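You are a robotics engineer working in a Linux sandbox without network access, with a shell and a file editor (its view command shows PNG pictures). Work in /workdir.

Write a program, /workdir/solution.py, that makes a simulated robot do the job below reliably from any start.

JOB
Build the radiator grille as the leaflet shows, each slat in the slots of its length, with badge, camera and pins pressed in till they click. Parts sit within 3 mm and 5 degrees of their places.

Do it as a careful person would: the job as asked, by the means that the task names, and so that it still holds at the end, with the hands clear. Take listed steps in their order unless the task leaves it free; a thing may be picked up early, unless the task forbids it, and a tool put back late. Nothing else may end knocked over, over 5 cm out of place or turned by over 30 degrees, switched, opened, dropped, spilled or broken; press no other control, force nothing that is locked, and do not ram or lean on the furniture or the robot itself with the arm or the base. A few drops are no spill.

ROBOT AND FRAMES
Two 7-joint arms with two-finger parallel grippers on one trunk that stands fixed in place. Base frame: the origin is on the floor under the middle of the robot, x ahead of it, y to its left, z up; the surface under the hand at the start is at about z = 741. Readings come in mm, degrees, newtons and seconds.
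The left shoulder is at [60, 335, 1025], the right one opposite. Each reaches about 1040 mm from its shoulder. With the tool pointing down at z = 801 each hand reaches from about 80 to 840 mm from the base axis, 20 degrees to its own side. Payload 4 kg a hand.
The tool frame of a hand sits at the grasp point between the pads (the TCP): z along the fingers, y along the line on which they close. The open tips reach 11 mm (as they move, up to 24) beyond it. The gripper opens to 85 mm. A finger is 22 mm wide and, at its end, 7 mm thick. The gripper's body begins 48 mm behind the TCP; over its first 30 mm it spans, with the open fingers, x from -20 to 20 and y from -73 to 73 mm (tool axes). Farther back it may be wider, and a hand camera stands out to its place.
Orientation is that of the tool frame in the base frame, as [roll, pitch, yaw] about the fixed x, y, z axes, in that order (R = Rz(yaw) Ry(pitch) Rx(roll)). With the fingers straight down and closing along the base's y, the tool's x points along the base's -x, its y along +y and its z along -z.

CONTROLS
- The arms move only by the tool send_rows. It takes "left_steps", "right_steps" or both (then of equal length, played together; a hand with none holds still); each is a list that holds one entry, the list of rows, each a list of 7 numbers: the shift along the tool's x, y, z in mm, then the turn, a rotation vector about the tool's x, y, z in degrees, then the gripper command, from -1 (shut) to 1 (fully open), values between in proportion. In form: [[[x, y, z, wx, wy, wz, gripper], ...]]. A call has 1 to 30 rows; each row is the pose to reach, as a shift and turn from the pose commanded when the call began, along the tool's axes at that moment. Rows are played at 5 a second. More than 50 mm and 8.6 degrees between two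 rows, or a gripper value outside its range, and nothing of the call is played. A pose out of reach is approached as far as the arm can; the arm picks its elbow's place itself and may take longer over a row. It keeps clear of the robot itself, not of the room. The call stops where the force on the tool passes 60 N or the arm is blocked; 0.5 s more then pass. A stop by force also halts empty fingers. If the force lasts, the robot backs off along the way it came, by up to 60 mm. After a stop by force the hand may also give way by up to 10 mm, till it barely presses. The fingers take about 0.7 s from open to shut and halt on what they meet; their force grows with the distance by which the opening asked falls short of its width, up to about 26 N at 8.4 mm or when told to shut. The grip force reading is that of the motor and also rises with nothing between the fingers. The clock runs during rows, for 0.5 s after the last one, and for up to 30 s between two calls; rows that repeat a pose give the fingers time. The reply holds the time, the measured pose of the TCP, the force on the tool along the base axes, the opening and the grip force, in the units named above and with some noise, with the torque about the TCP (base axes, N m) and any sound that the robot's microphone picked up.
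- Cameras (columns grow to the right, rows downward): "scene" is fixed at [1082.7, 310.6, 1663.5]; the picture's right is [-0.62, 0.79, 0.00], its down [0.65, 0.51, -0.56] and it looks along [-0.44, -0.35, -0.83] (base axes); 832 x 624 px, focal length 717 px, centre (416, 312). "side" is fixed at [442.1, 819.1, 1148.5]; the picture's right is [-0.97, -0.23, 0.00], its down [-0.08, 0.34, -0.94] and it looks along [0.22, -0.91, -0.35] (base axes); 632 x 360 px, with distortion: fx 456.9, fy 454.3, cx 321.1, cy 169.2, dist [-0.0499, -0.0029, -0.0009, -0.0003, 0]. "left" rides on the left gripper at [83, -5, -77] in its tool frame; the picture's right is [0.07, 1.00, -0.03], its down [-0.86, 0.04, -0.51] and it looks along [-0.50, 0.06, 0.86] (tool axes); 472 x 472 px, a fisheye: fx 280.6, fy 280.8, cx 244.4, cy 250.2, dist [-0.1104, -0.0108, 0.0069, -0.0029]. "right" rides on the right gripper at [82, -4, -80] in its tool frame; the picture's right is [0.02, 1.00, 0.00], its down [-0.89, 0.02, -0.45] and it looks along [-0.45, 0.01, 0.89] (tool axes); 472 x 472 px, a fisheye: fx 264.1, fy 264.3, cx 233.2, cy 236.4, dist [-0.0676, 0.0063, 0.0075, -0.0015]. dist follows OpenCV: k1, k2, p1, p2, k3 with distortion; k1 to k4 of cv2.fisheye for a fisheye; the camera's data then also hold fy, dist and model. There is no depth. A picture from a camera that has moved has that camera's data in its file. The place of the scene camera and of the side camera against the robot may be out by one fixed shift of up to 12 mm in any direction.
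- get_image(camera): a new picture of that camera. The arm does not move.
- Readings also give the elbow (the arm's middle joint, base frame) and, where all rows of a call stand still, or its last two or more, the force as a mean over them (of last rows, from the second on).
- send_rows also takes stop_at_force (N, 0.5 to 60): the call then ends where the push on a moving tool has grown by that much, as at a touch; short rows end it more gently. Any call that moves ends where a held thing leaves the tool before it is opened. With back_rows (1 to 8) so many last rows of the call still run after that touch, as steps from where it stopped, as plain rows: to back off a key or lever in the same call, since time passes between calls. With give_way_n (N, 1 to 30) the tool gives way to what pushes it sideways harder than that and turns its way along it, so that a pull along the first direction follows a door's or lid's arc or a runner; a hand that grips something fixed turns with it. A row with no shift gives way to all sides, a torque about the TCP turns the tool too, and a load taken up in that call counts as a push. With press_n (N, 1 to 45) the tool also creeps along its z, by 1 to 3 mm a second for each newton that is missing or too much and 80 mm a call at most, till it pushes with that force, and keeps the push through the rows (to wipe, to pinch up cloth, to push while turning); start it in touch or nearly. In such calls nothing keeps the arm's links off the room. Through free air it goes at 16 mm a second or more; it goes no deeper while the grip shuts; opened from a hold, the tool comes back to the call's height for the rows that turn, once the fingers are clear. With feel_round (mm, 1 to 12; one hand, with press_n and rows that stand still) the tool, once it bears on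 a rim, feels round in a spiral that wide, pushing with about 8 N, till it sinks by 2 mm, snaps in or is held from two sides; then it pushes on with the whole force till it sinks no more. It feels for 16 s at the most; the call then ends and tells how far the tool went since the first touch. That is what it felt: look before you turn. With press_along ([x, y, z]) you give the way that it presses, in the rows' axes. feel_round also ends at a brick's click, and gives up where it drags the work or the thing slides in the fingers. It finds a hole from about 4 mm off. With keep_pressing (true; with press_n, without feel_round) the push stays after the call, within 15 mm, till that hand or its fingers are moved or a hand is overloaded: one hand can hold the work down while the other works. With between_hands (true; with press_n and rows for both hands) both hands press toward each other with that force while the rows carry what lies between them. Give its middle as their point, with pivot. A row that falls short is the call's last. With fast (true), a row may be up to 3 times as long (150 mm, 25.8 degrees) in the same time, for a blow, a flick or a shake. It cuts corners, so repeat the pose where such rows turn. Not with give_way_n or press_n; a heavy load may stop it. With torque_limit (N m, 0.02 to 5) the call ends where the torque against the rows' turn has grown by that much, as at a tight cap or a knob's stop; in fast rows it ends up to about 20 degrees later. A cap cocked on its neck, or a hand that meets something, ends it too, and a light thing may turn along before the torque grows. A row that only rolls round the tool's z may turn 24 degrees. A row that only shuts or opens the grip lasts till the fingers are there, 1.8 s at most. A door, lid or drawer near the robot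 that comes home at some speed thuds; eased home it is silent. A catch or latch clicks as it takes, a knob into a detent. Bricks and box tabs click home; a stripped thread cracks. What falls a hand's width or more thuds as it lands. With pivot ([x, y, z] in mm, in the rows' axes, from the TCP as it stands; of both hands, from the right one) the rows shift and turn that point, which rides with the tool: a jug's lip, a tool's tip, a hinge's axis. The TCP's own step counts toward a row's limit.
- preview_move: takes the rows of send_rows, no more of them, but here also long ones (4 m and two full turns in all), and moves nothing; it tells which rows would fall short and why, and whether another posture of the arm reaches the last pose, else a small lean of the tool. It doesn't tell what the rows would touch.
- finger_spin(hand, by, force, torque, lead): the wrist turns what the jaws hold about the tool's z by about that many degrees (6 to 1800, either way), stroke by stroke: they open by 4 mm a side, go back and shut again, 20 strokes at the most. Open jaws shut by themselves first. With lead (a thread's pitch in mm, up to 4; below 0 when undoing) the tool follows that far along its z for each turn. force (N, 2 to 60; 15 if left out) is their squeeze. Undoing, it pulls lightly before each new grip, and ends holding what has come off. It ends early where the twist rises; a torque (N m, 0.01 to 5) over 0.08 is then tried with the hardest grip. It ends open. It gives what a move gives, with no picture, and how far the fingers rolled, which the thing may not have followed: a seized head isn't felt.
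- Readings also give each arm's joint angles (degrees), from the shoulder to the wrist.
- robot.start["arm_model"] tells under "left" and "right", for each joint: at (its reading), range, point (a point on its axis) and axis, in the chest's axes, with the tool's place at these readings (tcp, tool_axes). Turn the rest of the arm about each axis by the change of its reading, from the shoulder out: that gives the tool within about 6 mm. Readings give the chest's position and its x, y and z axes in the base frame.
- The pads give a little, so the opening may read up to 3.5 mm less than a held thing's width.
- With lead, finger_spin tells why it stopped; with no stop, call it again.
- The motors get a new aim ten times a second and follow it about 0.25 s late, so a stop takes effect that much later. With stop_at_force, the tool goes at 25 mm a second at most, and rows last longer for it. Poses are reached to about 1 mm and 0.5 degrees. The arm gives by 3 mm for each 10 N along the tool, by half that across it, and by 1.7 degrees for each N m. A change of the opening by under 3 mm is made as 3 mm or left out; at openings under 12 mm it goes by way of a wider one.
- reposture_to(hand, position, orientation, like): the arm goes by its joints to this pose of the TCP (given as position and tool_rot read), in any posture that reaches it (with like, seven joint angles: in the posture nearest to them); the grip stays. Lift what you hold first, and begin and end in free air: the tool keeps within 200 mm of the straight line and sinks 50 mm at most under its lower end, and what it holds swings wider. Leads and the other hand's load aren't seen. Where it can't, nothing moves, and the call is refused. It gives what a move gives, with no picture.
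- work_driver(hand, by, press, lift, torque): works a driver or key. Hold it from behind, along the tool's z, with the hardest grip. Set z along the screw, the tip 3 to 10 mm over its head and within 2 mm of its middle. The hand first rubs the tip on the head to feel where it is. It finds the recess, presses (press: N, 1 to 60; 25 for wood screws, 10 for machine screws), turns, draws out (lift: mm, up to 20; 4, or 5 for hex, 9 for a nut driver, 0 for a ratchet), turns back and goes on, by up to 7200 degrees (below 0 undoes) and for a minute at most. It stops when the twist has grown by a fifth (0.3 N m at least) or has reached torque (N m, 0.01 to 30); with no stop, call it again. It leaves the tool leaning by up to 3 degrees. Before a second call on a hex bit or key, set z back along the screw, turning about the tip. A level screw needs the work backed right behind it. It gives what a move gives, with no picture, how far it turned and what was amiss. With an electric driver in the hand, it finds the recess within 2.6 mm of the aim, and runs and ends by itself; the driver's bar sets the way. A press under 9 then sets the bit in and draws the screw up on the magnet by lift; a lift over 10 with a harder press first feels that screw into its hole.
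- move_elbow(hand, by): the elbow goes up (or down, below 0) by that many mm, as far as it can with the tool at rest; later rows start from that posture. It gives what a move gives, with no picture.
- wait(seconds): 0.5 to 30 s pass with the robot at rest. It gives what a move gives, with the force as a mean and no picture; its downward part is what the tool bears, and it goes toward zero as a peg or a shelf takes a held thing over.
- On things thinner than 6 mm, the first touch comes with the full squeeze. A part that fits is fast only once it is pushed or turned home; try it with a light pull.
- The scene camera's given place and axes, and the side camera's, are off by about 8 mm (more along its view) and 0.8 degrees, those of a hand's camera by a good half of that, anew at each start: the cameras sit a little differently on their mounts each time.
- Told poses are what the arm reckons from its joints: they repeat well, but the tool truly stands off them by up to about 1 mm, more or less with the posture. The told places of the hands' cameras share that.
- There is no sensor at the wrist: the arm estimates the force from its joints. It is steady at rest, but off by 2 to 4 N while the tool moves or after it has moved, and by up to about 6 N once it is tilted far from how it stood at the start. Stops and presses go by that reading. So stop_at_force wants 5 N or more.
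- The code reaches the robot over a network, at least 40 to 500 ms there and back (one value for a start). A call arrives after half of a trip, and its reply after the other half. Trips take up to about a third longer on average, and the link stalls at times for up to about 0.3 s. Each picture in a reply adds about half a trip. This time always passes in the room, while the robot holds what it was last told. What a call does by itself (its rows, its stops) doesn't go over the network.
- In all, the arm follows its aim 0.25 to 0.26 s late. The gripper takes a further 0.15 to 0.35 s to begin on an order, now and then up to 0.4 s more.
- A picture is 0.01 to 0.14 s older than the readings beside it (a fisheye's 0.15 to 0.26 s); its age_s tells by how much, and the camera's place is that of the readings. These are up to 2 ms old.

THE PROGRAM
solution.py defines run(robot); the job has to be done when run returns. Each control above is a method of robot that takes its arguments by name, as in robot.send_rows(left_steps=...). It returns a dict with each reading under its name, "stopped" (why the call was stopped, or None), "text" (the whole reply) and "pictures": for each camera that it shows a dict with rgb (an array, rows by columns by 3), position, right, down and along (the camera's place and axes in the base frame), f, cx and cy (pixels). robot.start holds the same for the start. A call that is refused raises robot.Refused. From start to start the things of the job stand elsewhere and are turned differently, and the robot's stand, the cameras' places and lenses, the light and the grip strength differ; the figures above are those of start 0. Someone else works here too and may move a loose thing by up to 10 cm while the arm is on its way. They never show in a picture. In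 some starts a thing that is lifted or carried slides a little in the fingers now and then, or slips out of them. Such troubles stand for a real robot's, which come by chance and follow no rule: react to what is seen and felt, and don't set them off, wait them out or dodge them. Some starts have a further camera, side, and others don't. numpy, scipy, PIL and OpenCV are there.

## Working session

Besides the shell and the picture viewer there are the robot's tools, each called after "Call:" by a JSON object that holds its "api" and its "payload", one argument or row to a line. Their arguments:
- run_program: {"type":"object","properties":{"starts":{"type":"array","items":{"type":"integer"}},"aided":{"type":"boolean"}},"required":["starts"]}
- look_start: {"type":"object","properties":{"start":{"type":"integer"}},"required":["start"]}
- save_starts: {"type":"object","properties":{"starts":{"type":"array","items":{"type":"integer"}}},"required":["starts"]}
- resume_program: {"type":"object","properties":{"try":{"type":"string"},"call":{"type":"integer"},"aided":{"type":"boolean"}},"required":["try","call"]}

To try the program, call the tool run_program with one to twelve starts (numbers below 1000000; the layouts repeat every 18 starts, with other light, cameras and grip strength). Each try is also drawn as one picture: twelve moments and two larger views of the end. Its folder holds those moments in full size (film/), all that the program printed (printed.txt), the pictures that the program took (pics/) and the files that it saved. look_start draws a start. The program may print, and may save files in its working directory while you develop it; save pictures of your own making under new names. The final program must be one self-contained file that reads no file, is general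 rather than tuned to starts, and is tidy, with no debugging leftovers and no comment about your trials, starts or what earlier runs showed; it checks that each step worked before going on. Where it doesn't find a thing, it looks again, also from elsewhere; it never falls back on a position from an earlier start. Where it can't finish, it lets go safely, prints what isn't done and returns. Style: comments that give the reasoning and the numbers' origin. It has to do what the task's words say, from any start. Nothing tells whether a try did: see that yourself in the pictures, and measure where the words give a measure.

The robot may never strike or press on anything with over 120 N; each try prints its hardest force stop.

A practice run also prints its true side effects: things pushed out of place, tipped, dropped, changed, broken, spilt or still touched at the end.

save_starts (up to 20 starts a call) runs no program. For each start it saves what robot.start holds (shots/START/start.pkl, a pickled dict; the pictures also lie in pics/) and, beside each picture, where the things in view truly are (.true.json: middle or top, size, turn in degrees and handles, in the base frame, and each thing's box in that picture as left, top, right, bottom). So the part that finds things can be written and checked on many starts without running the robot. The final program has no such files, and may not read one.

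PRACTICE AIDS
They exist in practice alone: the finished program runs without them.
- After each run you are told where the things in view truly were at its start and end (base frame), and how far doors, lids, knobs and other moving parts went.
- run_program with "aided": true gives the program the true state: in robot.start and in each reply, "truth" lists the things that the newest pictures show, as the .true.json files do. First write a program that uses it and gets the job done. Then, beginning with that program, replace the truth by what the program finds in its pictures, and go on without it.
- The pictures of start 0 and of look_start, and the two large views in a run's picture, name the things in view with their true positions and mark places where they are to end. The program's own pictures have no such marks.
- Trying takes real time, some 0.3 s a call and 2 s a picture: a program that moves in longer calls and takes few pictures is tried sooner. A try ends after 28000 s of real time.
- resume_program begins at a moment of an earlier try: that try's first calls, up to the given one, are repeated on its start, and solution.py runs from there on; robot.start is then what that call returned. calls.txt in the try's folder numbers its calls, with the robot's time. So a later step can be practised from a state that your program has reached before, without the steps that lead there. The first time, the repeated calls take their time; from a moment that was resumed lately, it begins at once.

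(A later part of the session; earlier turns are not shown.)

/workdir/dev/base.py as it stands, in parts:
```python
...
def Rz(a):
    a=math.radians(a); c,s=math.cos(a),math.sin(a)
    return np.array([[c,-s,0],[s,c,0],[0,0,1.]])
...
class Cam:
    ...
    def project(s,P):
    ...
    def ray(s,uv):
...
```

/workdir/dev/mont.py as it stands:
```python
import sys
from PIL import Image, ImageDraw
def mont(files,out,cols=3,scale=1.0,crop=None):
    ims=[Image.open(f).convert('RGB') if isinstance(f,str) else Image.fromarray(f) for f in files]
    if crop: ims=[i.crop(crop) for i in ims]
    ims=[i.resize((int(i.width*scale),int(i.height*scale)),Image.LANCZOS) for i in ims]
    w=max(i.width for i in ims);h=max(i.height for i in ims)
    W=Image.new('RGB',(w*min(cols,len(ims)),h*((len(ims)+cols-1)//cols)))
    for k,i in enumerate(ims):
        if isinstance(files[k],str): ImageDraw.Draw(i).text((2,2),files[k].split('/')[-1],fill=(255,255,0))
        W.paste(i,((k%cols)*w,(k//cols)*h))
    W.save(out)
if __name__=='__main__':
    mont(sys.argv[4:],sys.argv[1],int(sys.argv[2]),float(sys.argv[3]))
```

Call:
{"api": "run_program", "payload": {
  "starts": [0,5,14,7],
  "aided": true
}}

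```text
start 0: the program ran to its end; ended at 144 s after 80 calls; force stops 0; side effects: none; picture: runs/003_start0/film.png
truly, at the start (base frame, mm): longest slat middle [782.0, 264.0, 753.0], turned -96.0 degrees; longest slat middle [634.0, 164.0, 753.0], turned -84.0 degrees; long slat middle [706.0, -600.0, 753.0], turned -119.0 degrees; long slat middle [508.0, 107.0, 753.0], turned -101.0 degrees; medium slat middle [592.0, -390.0, 753.0], turned 70.0 degrees; medium slat middle [475.0, -497.0, 753.0], turned 77.0 degrees; short slat middle [568.0, -466.0, 753.0], turned 70.0 degrees; short slat middle [723.0, 351.0, 753.0], turned 75.0 degrees; shortest slat middle [646.0, 104.0, 753.0], turned 70.0 degrees; shortest slat middle [429.0, -393.0, 753.0], turned 97.0 degrees; centre bar middle [632.0, 267.0, 751.0], turned -94.0 degrees; grille surround middle [501.0, -119.0, 747.0], turned -90.0 degrees; ring badge middle [737.0, 178.0, 756.0], turned -96.0 degrees; front camera middle [731.0, 123.0, 758.0], turned -96.0 degrees; push pin middle [680.0, -391.0, 761.0], turned -96.0 degrees; push pin middle [677.0, -423.0, 761.0], turned -96.0 degrees
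truly, at the end (base frame, mm): longest slat middle [782.0, 264.0, 753.0], turned -96.0 degrees; longest slat middle [634.0, 164.0, 753.0], turned -84.0 degrees; long slat middle [706.0, -600.0, 753.0], turned -119.0 degrees; long slat middle [508.0, 107.0, 753.0], turned -101.0 degrees; medium slat middle [592.0, -390.0, 753.0], turned 70.0 degrees; medium slat middle [475.0, -497.0, 753.0], turned 77.0 degrees; short slat middle [568.0, -466.0, 753.0], turned 70.0 degrees; short slat middle [723.0, 351.0, 753.0], turned 75.0 degrees; shortest slat middle [646.0, 104.0, 753.0], turned 70.0 degrees; shortest slat middle [429.0, -393.0, 753.0], turned 97.0 degrees; centre bar middle [632.0, 267.0, 751.0], turned -94.0 degrees; grille surround middle [501.0, -119.0, 747.0], turned -90.0 degrees; ring badge middle [737.0, 178.0, 756.0], turned -96.0 degrees; front camera middle [731.0, 123.0, 758.0], turned -96.0 degrees; push pin middle [680.0, -391.0, 761.0], turned -96.0 degrees; push pin middle [677.0, -423.0, 761.0], turned -96.0 degrees
3.9 [518.1, -400.4, 828.3] [-179.8, -35.0, -0.3] [36.0, 60.8, 82.4, 137.3, -111.0, 72.2, 109.6] [-0.4, 1.5, 1.9] None []
survey 90.9 [474.4, 429.7, 906.0] [179.9, -22.0, -0.2] [12.8, 17.1, 39.2, 125.2, -45.2, 27.8, 61.5] [2.2, -2.7, -0.1] None []
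survey 94.1 [734.0, 430.0, 903.6] [-180.0, -22.0, -0.2] [10.3, 47.2, 40.4, 75.0, -45.6, 50.9, 39.8] [1.2, -1.9, 2.2] None []
survey 97.1 [734.6, 229.5, 905.8] [-179.9, -21.9, 0.1] [33.0, 48.5, 45.7, 74.7, -41.2, 49.5, 17.1] [2.4, -0.2, 3.2] None []
survey 100.2 [473.5, 230.2, 904.0] [-179.9, -22.0, 0.1] [61.6, 20.8, 55.3, 125.8, -33.4, 23.3, 17.2] [1.8, -1.7, 3.5] None []
survey 103.2 [514.4, 19.2, 906.0] [-179.9, -22.0, 0.1] [78.7, 40.8, 58.9, 99.2, -34.7, 41.2, -9.8] [0.6, -2.5, 1.7] None []
survey 106.0 [684.0, 20.3, 905.8] [179.9, -22.2, -0.2] [54.4, 53.5, 51.8, 68.1, -38.2, 54.1, -6.5] [2.3, -0.1, 2.2] None []
park 110.4 [400.1, 449.3, 945.9] [-180.0, -20.0, -0.1] [28.7, 4.2, 60.4, 129.2, -25.5, 34.0, 50.6] [0.3, -1.3, 1.5] None []
survey 113.0 [474.6, -530.0, 905.6] [179.9, -21.9, 0.3] [19.7, 51.0, 91.7, 118.3, -76.5, 76.5, 100.0] [-0.9, -0.3, 1.6] None []
survey 116.2 [733.9, -529.7, 904.0] [-180.0, -22.0, -0.2] [10.7, 66.0, 81.4, 68.8, -83.1, 79.1, 57.9] [-4.1, 2.8, 1.2] None []
survey 119.2 [713.4, -330.7, 905.7] [179.9, -22.1, 0.2] [36.8, 64.6, 86.3, 82.9, -80.5, 74.3, 47.7] [-2.8, 0.3, 1.1] None []
survey 122.2 [474.1, -329.7, 905.3] [-180.0, -22.0, 0.2] [58.8, 52.2, 101.8, 128.7, -75.2, 68.4, 76.1] [-1.3, 2.4, 2.0] None []
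survey 125.2 [515.0, -120.3, 905.2] [-179.7, -21.9, -0.2] [80.8, 65.0, 100.7, 111.4, -75.5, 72.0, 34.9] [0.1, 1.0, 1.6] None []
survey 128.0 [684.0, -120.1, 905.7] [179.7, -21.9, -0.1] [58.3, 69.0, 91.7, 79.6, -77.8, 75.0, 23.2] [-3.0, 0.7, 0.8] None []
base 130.8 [620.1, -271.0, 803.2] [179.9, -25.1, 10.0] [49.3, 70.8, 83.5, 110.5, -98.8, 69.6, 75.5] [-2.1, 1.3, 1.2] None []
base 133.2 [701.0, -271.1, 803.4] [-179.7, -25.0, 9.8] [42.5, 73.5, 81.7, 93.6, -96.7, 69.2, 64.4] [-0.8, 1.1, 2.5] None []
base 135.8 [620.1, -141.4, 804.0] [179.9, -24.9, 10.0] [63.7, 72.7, 84.1, 104.4, -94.8, 64.5, 54.6] [-0.7, 2.4, 0.9] None []
base 138.2 [700.6, -140.7, 803.8] [-179.8, -25.1, 10.3] [54.6, 75.1, 82.6, 88.1, -93.1, 65.4, 47.0] [-2.4, 2.6, 2.0] None []
base 140.8 [620.8, -30.7, 803.5] [179.7, -24.9, 9.8] [71.8, 75.7, 84.7, 93.5, -89.5, 62.7, 34.1] [-1.1, 1.2, 0.9] None []
base 143.0 [700.5, -30.5, 804.0] [180.0, -25.2, 10.2] [61.3, 77.8, 83.8, 77.5, -88.3, 64.2, 28.3] [-2.0, 1.3, 1.6] None []

start 5: the program crashed; ended at 0 s after 1 calls; force stops 0; side effects: none; picture: runs/003_start5/film.png
truly, at the start (base frame, mm): longest slat middle [500.0, -357.0, 759.0], turned -70.0 degrees; longest slat middle [584.0, -296.0, 759.0], turned -99.0 degrees; long slat middle [684.0, 364.0, 759.0], turned 121.0 degrees; long slat middle [518.0, 300.0, 759.0], turned 73.0 degrees; medium slat middle [629.0, -370.0, 759.0], turned -110.0 degrees; medium slat middle [600.0, 441.0, 759.0], turned -106.0 degrees; short slat middle [588.0, 196.0, 759.0], turned -77.0 degrees; short slat middle [612.0, -251.0, 759.0], turned -96.0 degrees; shortest slat middle [523.0, 228.0, 759.0], turned -110.0 degrees; shortest slat middle [515.0, -261.0, 759.0], turned -88.0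 degrees; centre bar middle [529.0, 365.0, 756.0], turned -86.0 degrees; grille surround middle [531.0, -20.0, 752.0], turned -94.0 degrees; ring badge middle [703.0, 307.0, 762.0], turned -87.0 degrees; front camera middle [705.0, 251.0, 764.0], turned -87.0 degrees; push pin middle [731.0, -264.0, 766.0], turned -87.0 degrees; push pin middle [732.0, -297.0, 766.0], turned -87.0 degrees
truly, at the end (base frame, mm): longest slat middle [500.0, -357.0, 759.0], turned -70.0 degrees; longest slat middle [584.0, -296.0, 759.0], turned -99.0 degrees; long slat middle [684.0, 364.0, 759.0], turned 121.0 degrees; long slat middle [518.0, 300.0, 759.0], turned 73.0 degrees; medium slat middle [629.0, -370.0, 759.0], turned -110.0 degrees; medium slat middle [600.0, 441.0, 759.0], turned -106.0 degrees; short slat middle [588.0, 196.0, 759.0], turned -77.0 degrees; short slat middle [612.0, -251.0, 759.0], turned -96.0 degrees; shortest slat middle [523.0, 228.0, 759.0], turned -110.0 degrees; shortest slat middle [515.0, -261.0, 759.0], turned -88.0 degrees; centre bar middle [529.0, 365.0, 756.0], turned -86.0 degrees; grille surround middle [531.0, -20.0, 752.0], turned -94.0 degrees; ring badge middle [703.0, 307.0, 762.0], turned -87.0 degrees; front camera middle [705.0, 251.0, 764.0], turned -87.0 degrees; push pin middle [731.0, -264.0, 766.0], turned -87.0 degrees; push pin middle [732.0, -297.0, 766.0], turned -87.0 degrees
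Traceback (most recent call last):
  File "solution.py", line 87, in run
    L.go([480,330,1000]); Rr.go([480,-380,1000])
    ~~~~^^^^^^^^^^^^^^^^
  File "solution.py", line 71, in go
    s.sync(); r=super().go(*a,**k); s.sync(); return r
                ~~~~~~~~~~^^^^^^^^
  File "solution.py", line 63, in go
    s.r=s.robot.send_rows(**{s.name+'_steps':[rows]},**kw)
        ~~~~~~~~~~~~~~~~~^^^^^^^^^^^^^^^^^^^^^^^^^^^^^^^^^
Refused: 1.0023529411764707 is not a number from -1 to 1

start 14: the program crashed; ended at 0 s after 1 calls; force stops 0; side effects: none; picture: runs/003_start14/film.png
truly, at the start (base frame, mm): longest slat middle [613.0, 204.0, 746.0], turned -79.0 degrees; longest slat middle [557.0, -359.0, 746.0], turned -89.0 degrees; long slat middle [660.0, -280.0, 746.0], turned 75.0 degrees; long slat middle [584.0, -424.0, 746.0], turned -106.0 degrees; medium slat middle [795.0, 363.0, 746.0], turned -99.0 degrees; medium slat middle [584.0, 239.0, 746.0], turned -98.0 degrees; short slat middle [548.0, 300.0, 746.0], turned -82.0 degrees; short slat middle [713.0, 443.0, 746.0], turned -72.0 degrees; shortest slat middle [524.0, -308.0, 746.0], turned -73.0 degrees; shortest slat middle [792.0, -447.0, 746.0], turned 119.0 degrees; centre bar middle [570.0, 389.0, 744.0], turned -109.0 degrees; grille surround middle [518.0, -59.0, 740.0], turned -99.0 degrees; ring badge middle [718.0, 293.0, 750.0], turned -89.0 degrees; front camera middle [719.0, 228.0, 752.0], turned -89.0 degrees; push pin middle [730.0, -273.0, 756.0], turned -89.0 degrees; push pin middle [730.0, -311.0, 756.0], turned -89.0 degrees
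truly, at the end (base frame, mm): longest slat middle [613.0, 204.0, 746.0], turned -79.0 degrees; longest slat middle [557.0, -359.0, 746.0], turned -89.0 degrees; long slat middle [660.0, -280.0, 746.0], turned 75.0 degrees; long slat middle [584.0, -424.0, 746.0], turned -106.0 degrees; medium slat middle [795.0, 363.0, 746.0], turned -99.0 degrees; medium slat middle [584.0, 239.0, 746.0], turned -98.0 degrees; short slat middle [548.0, 300.0, 746.0], turned -82.0 degrees; short slat middle [713.0, 443.0, 746.0], turned -72.0 degrees; shortest slat middle [524.0, -308.0, 746.0], turned -73.0 degrees; shortest slat middle [792.0, -447.0, 746.0], turned 119.0 degrees; centre bar middle [570.0, 389.0, 744.0], turned -109.0 degrees; grille surround middle [518.0, -59.0, 740.0], turned -99.0 degrees; ring badge middle [718.0, 293.0, 750.0], turned -89.0 degrees; front camera middle [719.0, 228.0, 752.0], turned -89.0 degrees; push pin middle [730.0, -273.0, 756.0], turned -89.0 degrees; push pin middle [730.0, -311.0, 756.0], turned -89.0 degrees
Traceback (most recent call last):
  File "solution.py", line 87, in run
    L.go([480,330,1000]); Rr.go([480,-380,1000])
    ~~~~^^^^^^^^^^^^^^^^
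  File "solution.py", line 71, in go
    s.sync(); r=super().go(*a,**k); s.sync(); return r
                ~~~~~~~~~~^^^^^^^^
  File "solution.py", line 63, in go
    s.r=s.robot.send_rows(**{s.name+'_steps':[rows]},**kw)
        ~~~~~~~~~~~~~~~~~^^^^^^^^^^^^^^^^^^^^^^^^^^^^^^^^^
Refused: 1.0070588235294116 is not a number from -1 to 1

start 7: the program crashed; ended at 0 s after 1 calls; force stops 0; side effects: none; picture: runs/003_start7/film.png
truly, at the start (base frame, mm): longest slat middle [844.0, -507.0, 749.0], turned -73.0 degrees; longest slat middle [624.0, -447.0, 749.0], turned -48.0 degrees; long slat middle [739.0, 422.0, 749.0], turned 74.0 degrees; long slat middle [808.0, 250.0, 749.0], turned 61.0 degrees; medium slat middle [574.0, 153.0, 749.0], turned 116.0 degrees; medium slat middle [502.0, -329.0, 749.0], turned -89.0 degrees; short slat middle [575.0, 221.0, 749.0], turned 63.0 degrees; short slat middle [507.0, 179.0, 749.0], turned -110.0 degrees; shortest slat middle [635.0, -304.0, 749.0], turned -104.0 degrees; shortest slat middle [643.0, -337.0, 749.0], turned -105.0 degrees; centre bar middle [510.0, 368.0, 746.0], turned -103.0 degrees; grille surround middle [564.0, -65.0, 743.0], turned -91.0 degrees; ring badge middle [737.0, 258.0, 752.0], turned -92.0 degrees; front camera middle [735.0, 202.0, 754.0], turned -92.0 degrees; push pin middle [721.0, -314.0, 757.0], turned -92.0 degrees; push pin middle [720.0, -346.0, 757.0], turned -92.0 degrees
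truly, at the end (base frame, mm): longest slat middle [844.0, -507.0, 749.0], turned -73.0 degrees; longest slat middle [624.0, -447.0, 749.0], turned -48.0 degrees; long slat middle [739.0, 422.0, 749.0], turned 74.0 degrees; long slat middle [808.0, 250.0, 749.0], turned 61.0 degrees; medium slat middle [574.0, 153.0, 749.0], turned 116.0 degrees; medium slat middle [502.0, -329.0, 749.0], turned -89.0 degrees; short slat middle [575.0, 221.0, 749.0], turned 63.0 degrees; short slat middle [507.0, 179.0, 749.0], turned -110.0 degrees; shortest slat middle [635.0, -304.0, 749.0], turned -104.0 degrees; shortest slat middle [643.0, -337.0, 749.0], turned -105.0 degrees; centre bar middle [510.0, 368.0, 746.0], turned -103.0 degrees; grille surround middle [564.0, -65.0, 743.0], turned -91.0 degrees; ring badge middle [737.0, 258.0, 752.0], turned -92.0 degrees; front camera middle [735.0, 202.0, 754.0], turned -92.0 degrees; push pin middle [721.0, -314.0, 757.0], turned -92.0 degrees; push pin middle [720.0, -346.0, 757.0], turned -92.0 degrees
Traceback (most recent call last):
  File "solution.py", line 87, in run
    L.go([480,330,1000]); Rr.go([480,-380,1000])
    ~~~~^^^^^^^^^^^^^^^^
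  File "solution.py", line 71, in go
    s.sync(); r=super().go(*a,**k); s.sync(); return r
                ~~~~~~~~~~^^^^^^^^
  File "solution.py", line 63, in go
    s.r=s.robot.send_rows(**{s.name+'_steps':[rows]},**kw)
        ~~~~~~~~~~~~~~~~~^^^^^^^^^^^^^^^^^^^^^^^^^^^^^^^^^
Refused: 1.0070588235294116 is not a number from -1 to 1
```

```bash
cd /workdir; ls runs; cat runs/*3_start0/printed.txt
```

```text
002_start0
003_start0
003_start14
003_start5
003_start7
cal 12.7 [570.1, 330.0, 876.5] [-179.7, -19.8, -0.4] [48.3, 55.7, 85.7, 111.9, -77.1, 64.7, 64.7] [0.9, -0.5, 1.9] None []
cal 16.5 [538.8, 291.0, 880.0] [179.9, 0.1, 75.2] [47.2, 65.0, 92.4, 95.7, -65.0, 89.8, -26.2] [2.1, -0.1, 3.1] None []
cal 20.1 [562.9, 277.1, 880.5] [-179.9, 0.1, 139.9] [45.9, 71.3, 98.3, 90.3, -71.2, 97.8, -92.9] [1.5, -0.9, 2.5] None []
cal 25.5 [525.5, 329.8, 865.2] [180.0, 10.0, -0.1] [37.3, 59.4, 76.6, 88.4, -51.5, 86.6, 43.7] [-1.1, -1.6, 2.3] None []
cal 29.3 [538.4, 369.4, 880.6] [-179.7, 0.0, -74.9] [31.5, 44.7, 62.0, 95.8, -42.8, 66.1, 116.9] [1.3, -1.2, 2.6] None []
cal 32.9 [562.6, 382.8, 879.3] [-180.0, 0.0, -139.9] [17.0, 39.6, 38.6, 89.6, -27.2, 60.5, 168.7] [0.6, -0.9, 1.7] None []
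cal 38.3 [518.2, 330.7, 827.2] [-180.0, -34.8, 0.1] [28.4, 34.6, 39.0, 138.0, -137.6, 30.4, 133.5] [1.3, -1.9, 1.5] None []
shut 42.0 [518.3, 330.6, 827.4] [-180.0, -34.8, 0.1] [28.4, 34.6, 39.0, 138.0, -137.6, 30.4, 133.5] [1.2, -1.9, 1.5] None []
half 45.4 [518.3, 330.6, 827.4] [-180.0, -34.8, 0.1] [28.4, 34.6, 39.0, 138.0, -137.6, 30.4, 133.5] [1.2, -1.9, 1.6] None []
cal 50.9 [569.5, -400.6, 876.7] [179.9, -20.1, 0.2] [24.0, 34.4, 49.8, 110.8, -56.5, 37.9, 60.0] [-2.2, 2.1, 0.8] None []
cal 54.7 [538.9, -439.3, 880.4] [179.9, -0.1, 74.7] [10.9, 37.8, 38.8, 92.8, -26.8, 58.8, 110.9] [-1.6, 2.4, -0.7] None []
cal 58.3 [563.0, -452.4, 879.4] [179.9, -0.1, 140.1] [-1.8, 37.9, 20.1, 86.4, -14.5, 58.4, 165.7] [-0.8, 2.4, 0.9] None []
cal 63.7 [525.1, -400.5, 866.2] [179.8, 10.1, 0.0] [23.0, 49.4, 56.8, 87.0, -36.3, 75.2, 39.4] [0.7, 1.4, -0.2] None []
cal 67.5 [538.9, -360.2, 879.7] [179.9, -0.2, -75.0] [37.1, 53.0, 76.0, 95.7, -53.1, 75.3, -26.0] [-2.9, 0.8, 1.0] None []
cal 71.1 [563.2, -347.1, 879.3] [-180.0, 0.2, -140.0] [38.2, 61.9, 85.8, 90.9, -62.0, 85.8, -89.3] [-2.4, 1.9, 0.3] None []
cal 76.9 [517.9, -400.6, 828.1] [-179.9, -35.0, -0.3] [35.9, 60.9, 82.4, 137.3, -111.0, 72.2, 109.7] [-0.4, 1.5, 2.0] None []
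shut 80.7 [518.1, -400.4, 828.3] [-179.8, -35.0, -0.3] [36.0, 60.8, 82.4, 137.3, -111.0, 72.2, 109.6] [-0.4, 1.4, 1.9] None []
half 83.9 [518.1, -400.4, 828.3] [-179.8, -35.0, -0.3] [36.0, 60.8, 82.4, 137.3, -111.0, 72.2, 109.6] [-0.4, 1.5, 1.9] None []
survey 90.9 [474.4, 429.7, 906.0] [179.9, -22.0, -0.2] [12.8, 17.1, 39.2, 125.2, -45.2, 27.8, 61.5] [2.2, -2.7, -0.1] None []
survey 94.1 [734.0, 430.0, 903.6] [-180.0, -22.0, -0.2] [10.3, 47.2, 40.4, 75.0, -45.6, 50.9, 39.8] [1.2, -1.9, 2.2] None []
survey 97.1 [734.6, 229.5, 905.8] [-179.9, -21.9, 0.1] [33.0, 48.5, 45.7, 74.7, -41.2, 49.5, 17.1] [2.4, -0.2, 3.2] None []
survey 100.2 [473.5, 230.2, 904.0] [-179.9, -22.0, 0.1] [61.6, 20.8, 55.3, 125.8, -33.4, 23.3, 17.2] [1.8, -1.7, 3.5] None []
survey 103.2 [514.4, 19.2, 906.0] [-179.9, -22.0, 0.1] [78.7, 40.8, 58.9, 99.2, -34.7, 41.2, -9.8] [0.6, -2.5, 1.7] None []
survey 106.0 [684.0, 20.3, 905.8] [179.9, -22.2, -0.2] [54.4, 53.5, 51.8, 68.1, -38.2, 54.1, -6.5] [2.3, -0.1, 2.2] None []
park 110.4 [400.1, 449.3, 945.9] [-180.0, -20.0, -0.1] [28.7, 4.2, 60.4, 129.2, -25.5, 34.0, 50.6] [0.3, -1.3, 1.5] None []
survey 113.0 [474.6, -530.0, 905.6] [179.9, -21.9, 0.3] [19.7, 51.0, 91.7, 118.3, -76.5, 76.5, 100.0] [-0.9, -0.3, 1.6] None []
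survey 116.2 [733.9, -529.7, 904.0] [-180.0, -22.0, -0.2] [10.7, 66.0, 81.4, 68.8, -83.1, 79.1, 57.9] [-4.1, 2.8, 1.2] None []
survey 119.2 [713.4, -330.7, 905.7] [179.9, -22.1, 0.2] [36.8, 64.6, 86.3, 82.9, -80.5, 74.3, 47.7] [-2.8, 0.3, 1.1] None []
survey 122.2 [474.1, -329.7, 905.3] [-180.0, -22.0, 0.2] [58.8, 52.2, 101.8, 128.7, -75.2, 68.4, 76.1] [-1.3, 2.4, 2.0] None []
survey 125.2 [515.0, -120.3, 905.2] [-179.7, -21.9, -0.2] [80.8, 65.0, 100.7, 111.4, -75.5, 72.0, 34.9] [0.1, 1.0, 1.6] None []
survey 128.0 [684.0, -120.1, 905.7] [179.7, -21.9, -0.1] [58.3, 69.0, 91.7, 79.6, -77.8, 75.0, 23.2] [-3.0, 0.7, 0.8] None []
base 130.8 [620.1, -271.0, 803.2] [179.9, -25.1, 10.0] [49.3, 70.8, 83.5, 110.5, -98.8, 69.6, 75.5] [-2.1, 1.3, 1.2] None []
base 133.2 [701.0, -271.1, 803.4] [-179.7, -25.0, 9.8] [42.5, 73.5, 81.7, 93.6, -96.7, 69.2, 64.4] [-0.8, 1.1, 2.5] None []
base 135.8 [620.1, -141.4, 804.0] [179.9, -24.9, 10.0] [63.7, 72.7, 84.1, 104.4, -94.8, 64.5, 54.6] [-0.7, 2.4, 0.9] None []
base 138.2 [700.6, -140.7, 803.8] [-179.8, -25.1, 10.3] [54.6, 75.1, 82.6, 88.1, -93.1, 65.4, 47.0] [-2.4, 2.6, 2.0] None []
base 140.8 [620.8, -30.7, 803.5] [179.7, -24.9, 9.8] [71.8, 75.7, 84.7, 93.5, -89.5, 62.7, 34.1] [-1.1, 1.2, 0.9] None []
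base 143.0 [700.5, -30.5, 804.0] [180.0, -25.2, 10.2] [61.3, 77.8, 83.8, 77.5, -88.3, 64.2, 28.3] [-2.0, 1.3, 1.6] None []
```

```bash
cd /workdir; cat > /tmp/f.py <<'E'
import pickle,sys
sys.path.insert(0,'dev')
from base import *
from mont import mont
st,log=pickle.load(open('runs/003_start0/log.pkl','rb'))
for h in ('left','right'):
    A=[]
    for tag,n,r,p in log:
        if n!=h: continue
        c=Cam(p['pictures'][h]); R=Rot.from_euler('xyz',r[h+'_tool_rot'],degrees=True).as_matrix()
        A.append([*(R.T@(c.p-r[h+'_position'])),*Rot.from_matrix(R.T@c.R).as_euler('xyz',degrees=True)])
    A=np.array(A); print(A.mean(0).round(2),A.std(0).round(3))
print({k:v for k,v in log[0][3]['pictures']['left'].items() if k!='rgb'})
ims=[p['pictures'][n]['rgb'] for t,n,r,p in log]
mont([ims[i] for i in (9,10,11,15,16,17,31,32,33)],'v/m.png',3,1)
E
python /tmp/f.py
```

```text
[ 84.33  -5.11 -77.02 -30.44   1.79  86.31] [0.167 0.175 0.222 0.056 0.057 0.045]
[ 8.227e+01 -3.920e+00 -8.111e+01 -2.675e+01 -8.000e-02  8.902e+01] [0.196 0.172 0.221 0.055 0.063 0.04 ]
{'position': array([623.2, 334.3, 977.3]), 'right': array([ 0.0452, -0.9979,  0.0456]), 'down': array([-0.9821, -0.0361,  0.1847]), 'along': array([-0.1826, -0.0531, -0.9818]), 'f': 280.6, 'cx': 244.4, 'cy': 250.2, 'fy': 280.8, 'dist': array([-0.1104, -0.0108,  0.0069, -0.0029]), 'model': 'fisheye', 'age_s': 0.189}
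```

View /workdir/v/m.png

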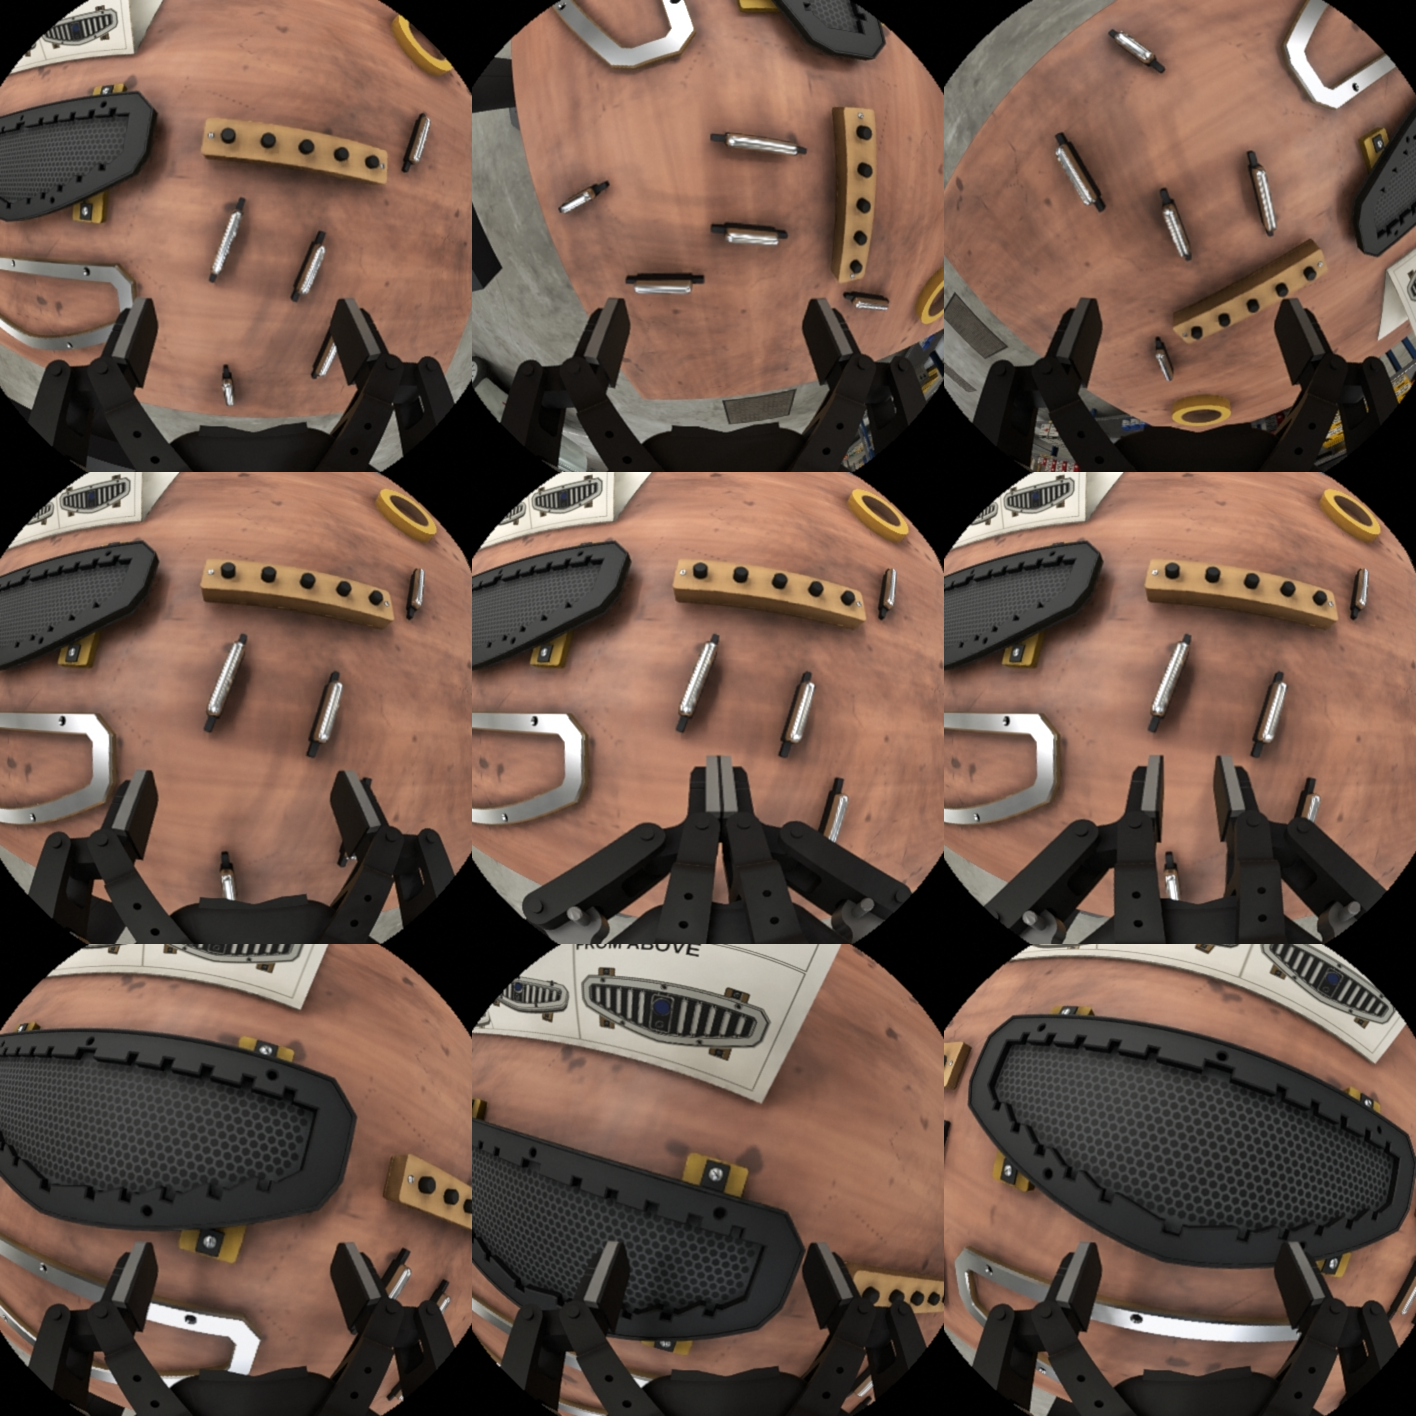

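```bash
cd /workdir; cat > dev/cal.py <<'E'
from base import *
import copy
from scipy.optimize import least_squares
def corrected(c,x):
    d=copy.copy(c); d.p=c.p+c.R@x[:3]; d.R=c.R@Rot.from_rotvec(x[3:6],degrees=True).as_matrix(); return d
def grid(x0,x1,y0,y1,z,res):
    xs=np.arange(x1,x0,-res); ys=np.arange(y1,y0,-res)
    X,Y=np.meshgrid(xs,ys,indexing='ij'); return np.stack([X,Y,np.full_like(X,z)],-1)
def sample(img,uv,interp=cv2.INTER_LINEAR):
    uv=uv.astype(np.float32); return cv2.remap(img,uv[...,0],uv[...,1],interp)
def clear_mask(c,mount):
    """pixels that neither the hand nor lens rim hide; mount=(p,R) of camera in tool"""
    h,w=c.rgb.shape[:2]
    uv=np.stack(np.meshgrid(np.arange(w),np.arange(h)),-1)
    d=c.ray(uv)@c.R
    ok=np.hypot(uv[...,0]-c.cx,uv[...,1]-c.cy)<245
    t=d@mount[1].T
    q=mount[0]+t*((30-mount[0][2])/np.maximum(t[...,2],1e-3))[...,None]
    return ok&((q[...,0]>12)|((np.abs(q[...,1])<38)&(q[...,0]>-60)))
def table_mask(c,clear):
    f=cv2.GaussianBlur(c.rgb.astype(np.float32),(0,0),1.0)+4
    l=np.log(f); ch=np.stack([l[...,0]-l[...,1],l[...,1]-l[...,2]],-1); v=l.mean(-1)
    m=np.median(ch[clear],0); mv=np.median(v[clear])
    ok=(np.linalg.norm(ch-m,axis=-1)<0.17)&(v>mv-0.75)&(v<mv+0.5)&clear
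    return cv2.erode(ok.astype(np.uint8),np.ones((7,7),np.uint8))
def texture(c,mask,P,res):
    uv=c.project(P); m=sample(mask,uv,cv2.INTER_NEAREST).astype(np.float32)
    d=P-c.p; m*=(-d[...,2]/np.linalg.norm(d,axis=-1)>0.55)
    g=np.log(c.rgb.astype(np.float32).mean(-1)+4)
    if res>1.2: g=cv2.GaussianBlur(g,(0,0),res*0.45)
    g=sample(g,uv)
    blur=lambda s:cv2.GaussianBlur(g*m,(0,0),s)/(cv2.GaussianBlur(m,(0,0),s)+1e-4)
    return np.clip(blur(1.1)-blur(4),-.04,.04)*m,m
def matches(cams,masks,box,z,res,half,reach):
    P=grid(*box,z,res); T=[texture(c,m,P,res) for c,m in zip(cams,masks)]
    out=[]
    H,W=P.shape[:2]; e=half+reach
    for r in range(e,H-e,int(half*1.5)):
        for k in range(e,W-e,int(half*1.5)):
            see=[i for i,(t,m) in enumerate(T) if m[r-half:r+half+1,k-half:k+half+1].mean()>0.8]
            for a,i in enumerate(see):
                for j in see[a+1:]:
                    s=cv2.matchTemplate(T[j][0][r-e:r+e+1,k-e:k+e+1],T[i][0][r-half:r+half+1,k-half:k+half+1],cv2.TM_CCOEFF_NORMED)
                    u,v=np.unravel_index(s.argmax(),s.shape)
                    if s[u,v]<0.55 or min(u,v)<1 or max(u,v)>2*reach-1: continue
                    n=s[u-1:u+2,v-1:v+2].astype(float)
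                    g=np.array([n[2,1]-n[0,1],n[1,2]-n[1,0]])/2
                    xy=(n[2,2]+n[0,0]-n[0,2]-n[2,0])/4
                    Hs=-np.array([[n[2,1]+n[0,1]-2*n[1,1],xy],[xy,n[1,2]+n[1,0]-2*n[1,1]]])
                    if np.linalg.eigvalsh(Hs)[0]<0.004: continue
                    d=np.array([u,v])-reach+np.clip(np.linalg.solve(Hs,g),-1,1)
                    Wt=np.linalg.cholesky(Hs/(1.05-s[u,v])).T
                    out.append((i,j,cams[i].ray(cams[i].project(P[r,k]))@cams[i].R,cams[j].ray(cams[j].project(P[r,k]-[d[0]*res,d[1]*res,0]))@cams[j].R,Wt))
    return [np.array(a) for a in zip(*out)]
def calibrate(cams,mount,box,z0=741,verbose=True,per_view=0):
    masks=[table_mask(c,clear_mask(c,mount)) for c in cams]
    x=np.r_[np.zeros(6),z0]; n=len(cams)
    Pp=np.array([c.p for c in cams]); Rr=np.array([c.R for c in cams])
    for res,half,reach,fs in ((2.,14,12,1.5),(1.,18,5,.4),(.8,22,3,.25)):
        I,J,A,B,Wt=matches([corrected(c,x) for c in cams],masks,box,x[6],res,half,reach)
        def f(x):
            Q=Rr@Rot.from_rotvec(x[3:6],degrees=True).as_matrix(); p=Pp+Rr@x[:3]
            if len(x)>7: p=p+x[7:].reshape(-1,3)
            def hit(I,A):
                d=np.einsum('nij,nj->ni',Q[I],A); return p[I,:2]+d[:,:2]*((x[6]-p[I,2])/d[:,2])[:,None]
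            return np.r_[np.einsum('nij,nj->ni',Wt,hit(I,A)-hit(J,B)).ravel(),x[7:]*per_view]
        if per_view and res<1: x=np.r_[x,np.zeros(3*n)]
        x=least_squares(f,x,loss='soft_l1',f_scale=fs).x
        x=least_squares(f,x,loss='cauchy',f_scale=fs).x
        if verbose: print(res,len(I),x[:7].round(2),np.median(np.abs(f(x))).round(3))
    if verbose and per_view: print(x[7:].reshape(-1,3).round(2).T)
    return x
def load(path):
    import pickle
    st,log=pickle.load(open(path,'rb')); out={}
    for h in ('left','right'):
        L=[(t,Cam(p['pictures'][h]),r) for t,n,r,p in log if n==h]
        Rs=[Rot.from_euler('xyz',r[h+'_tool_rot'],degrees=True).as_matrix() for t,c,r in L]
        mount=(np.mean([R.T@(c.p-r[h+'_position']) for R,(t,c,r) in zip(Rs,L)],0),Rot.from_matrix([R.T@c.R for R,(t,c,r) in zip(Rs,L)]).mean().as_matrix())
        out[h]=(L,mount)
    return st,out
if __name__=='__main__':
    import sys
    np.set_printoptions(suppress=True,linewidth=150)
    st,D=load(sys.argv[1])
    for h,y in (('left',330),('right',-400)):
        L,mount=D[h]
        print(np.array([[*c.p,*c.R[:,2]] for t,c,r in L[6:9]]).round(4))
        t=time.time()
        calibrate([c for t,c,r in L if t=='cal'],mount,(380,860,y-260,y+260)); print(time.time()-t)
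        calibrate([c for t,c,r in L if t=='cal'],mount,(380,860,y-260,y+260),per_view=.5)
        calibrate([c for t,c,r in L if t in('cal','survey','base')],mount,(380,1000,y-450,y+450),per_view=.5)
E
cd dev; python cal.py ../runs/003_start0/log.pkl
```

```text
[[543.4    335.7    938.7      0.0779  -0.0593  -0.9952]
 [543.4    335.7    938.8      0.078   -0.0594  -0.9952]
 [543.4    335.7    938.8      0.078   -0.0594  -0.9952]]
2.0 471 [  1.89   0.77   3.57  -0.25  -0.42  -0.06 739.53] 0.244
1.0 1332 [  1.78   0.77   3.61  -0.25  -0.39  -0.06 739.54] 0.166
0.8 1359 [  1.68   0.69   3.67  -0.26  -0.37  -0.06 739.47] 0.135
1.925309181213379
2.0 471 [  1.89   0.77   3.57  -0.25  -0.42  -0.06 739.53] 0.244
1.0 1332 [  1.78   0.77   3.61  -0.25  -0.39  -0.06 739.54] 0.166
0.8 1359 [ -1.94   6.81 108.71  -0.22  -0.28  -0.13 864.3 ] 0.001
[[-50.68   0.41  -0.1   -0.35   0.45  -0.1   -0.07]
 [  0.07  16.68  38.03   0.21 -16.78 -37.45  -0.6 ]
 [ -4.64   0.4   -0.33  18.81  -0.32   0.59  36.77]]
2.0 1081 [  1.24   0.99   3.28  -0.27  -0.19  -0.26 740.31] 0.364
1.0 3193 [  1.32   0.91   3.22  -0.31  -0.21  -0.26 740.44] 0.222
0.8 3266 [  1.39   2.21   2.21  -0.17  -0.23  -0.21 741.88] 0.076
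[[ 0.6   0.09  0.1   0.06 -0.   -0.24  1.31  0.32 -0.17 -0.28 -0.17  0.05 -0.31]
 [-0.15 -0.11  0.02 -0.09  0.05 -0.18  0.49  0.06 -0.17 -0.11 -0.01  0.21  0.24]
 [ 0.25  0.16 -0.28  0.15  0.1   0.03  0.77  0.55 -0.13 -0.14 -0.16 -0.48 -0.3 ]]
[[ 539.     -396.8     941.7       0.1426   -0.0046   -0.9898]
 [ 539.     -396.7     941.8       0.1427   -0.0045   -0.9898]
 [ 539.     -396.8     941.8       0.1427   -0.0045   -0.9898]]
2.0 278 [ -2.48  -3.99   3.25  -0.21  -0.3    0.23 740.17] 0.291
1.0 1012 [ -2.4   -4.05   3.36  -0.24  -0.31   0.23 740.48] 0.162
0.8 1049 [ -2.33  -3.99   3.45  -0.23  -0.31   0.22 740.56] 0.135
1.4477407932281494
2.0 278 [ -2.48  -3.99   3.25  -0.21  -0.3    0.23 740.17] 0.291
1.0 1012 [ -2.4   -4.05   3.36  -0.24  -0.31   0.23 740.48] 0.162
0.8 1049 [  2.91   2.08  87.06  -0.21  -0.54   0.62 881.9 ] 0.001
[[-56.46   0.16  18.21 -16.51  -0.17  17.42  -0.  ]
 [  0.14  -0.2   25.93   0.09  -0.28 -25.99   0.19]
 [-11.2   -0.79   0.23  20.57  -0.18   0.24  28.55]]
2.0 893 [ -2.43  -3.65   3.66  -0.13  -0.31   0.28 740.42] 0.303
1.0 2936 [ -2.38  -3.58   3.49  -0.13  -0.31   0.26 740.61] 0.166
0.8 2867 [ -2.27  -3.39   3.34  -0.13  -0.33   0.25 741.13] 0.086
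[[ 0.04 -0.05  0.16  0.03  0.23 -0.08  0.17  0.18 -0.25 -0.45  0.22  0.06  0.    0.23 -0.08 -1.1  -0.   -0.07 -0.44]
 [-0.16  0.01  0.03  0.04  0.11  0.   -0.08 -0.02  0.22 -0.22 -0.21 -0.14 -0.    0.43  0.3  -0.43  0.    0.02  0.11]
 [-0.36  0.02  0.06 -0.14 -0.21 -0.12  0.27  0.01 -0.32 -0.06 -0.05 -0.05 -0.    0.06  0.18  0.14  0.    0.19  0.31]]
```

```bash
cd /workdir/dev; cat > g1.py <<'E'
from cal import *
import pickle
np.set_printoptions(suppress=True,linewidth=150)
st,D=load('../runs/003_start0/log.pkl')
L,mount=D['right']
L=[l for l in L if l[0] in('cal','survey','base')]
x=calibrate([c for t,c,r in L],mount,(380,1000,-850,150),per_view=.5,verbose=False)
cams=[]
for i,(t,c,r) in enumerate(L):
    d=corrected(c,x); d.p=d.p+x[7+3*i:10+3*i]; d.clear=clear_mask(c,mount); d.tag=t; cams.append(d)
pickle.dump((cams,x[6]),open('cams0.pkl','wb')); print(x[:7])
B=[c for c in cams if c.tag=='base']
def tri(obs):
    A=np.zeros((3,3));b=np.zeros(3)
    for i,uv in obs:
        c=B[i];g=c.rgb.astype(float).mean(-1);u,v=uv
        for _ in range(3):
            u0,v0=int(round(u)),int(round(v));w=g[v0-8:v0+9,u0-8:u0+9];w=np.clip(np.median(w)*0.8-w,0,np.median(w)*.4)
            yy,xx=np.mgrid[-8:9,-8:9];u=u0+(w*xx).sum()/w.sum();v=v0+(w*yy).sum()/w.sum()
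        d=c.ray((u,v));M=np.eye(3)-np.outer(d,d);A+=M;b+=M@c.p
    return np.linalg.solve(A,b).round(2)
print(tri([(0,(272,130)),(1,(248,269))]))
print(tri([(0,(92,101)),(2,(278,112))]))
print(tri([(0,(92,101)),(1,(60,208)),(2,(278,112))]))
E
python g1.py; cat > g2.py <<'E'
from cal import *
import pickle,sys
from mont import mont
cams,zt=pickle.load(open('cams0.pkl','rb'))
B=[c for c in cams if c.tag=='base']
def ortho(c,org,yaw,box,z,res,gain=3,ticks=10):
    P=grid(*box,0,res)@Rz(yaw).T+[org[0],org[1],z]
    im=sample(c.rgb,c.project(P),cv2.INTER_CUBIC)
    im=np.clip(im.astype(float)*gain,0,255).astype(np.uint8)
    for x in range(int(np.ceil(box[0]/ticks))*ticks,int(box[1])+1,ticks):
        r=int(round((box[1]-x)/res)); cv2.putText(im,str(x),(0,r+4),0,.35,(255,255,0))
        for y in range(int(np.ceil(box[2]/ticks))*ticks,int(box[3])+1,ticks):
            k=int(round((box[3]-y)/res)); cv2.circle(im,(k,r),1,(0,255,255),-1); cv2.putText(im,str(y),(k-10,10),0,.35,(255,255,0))
    return im
if __name__=='__main__':
    z=float(sys.argv[1]); org=(float(sys.argv[2]),float(sys.argv[3])); yaw=float(sys.argv[4])
    mont([ortho(B[i],org,yaw,(-135,30,-195,45),z,.2) for i in (0,)],'../v/m.png',1)
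E
```

```text
[ -2.27562186  -3.39060284   3.32268946  -0.13087476  -0.32329705   0.23534668 741.14122934]
[ 721.91 -268.37  765.31]
[ 729.39 -140.33  766.1 ]
[ 731.09 -139.5   764.45]
```

```bash
cd /workdir/dev; cat > /tmp/g3.py <<'E'
import sys; sys.path.insert(0,'.')
from g2 import *
mont([ortho(B[0],(730.3,-140),-5.67,(-130,30,-200,40),765,.16),ortho(B[4],(730.3,-140),-5.67,(-130,30,-40,200),765,.16)],'../v/m.png',1)
E
python /tmp/g3.py
```

```text
(no output)
```

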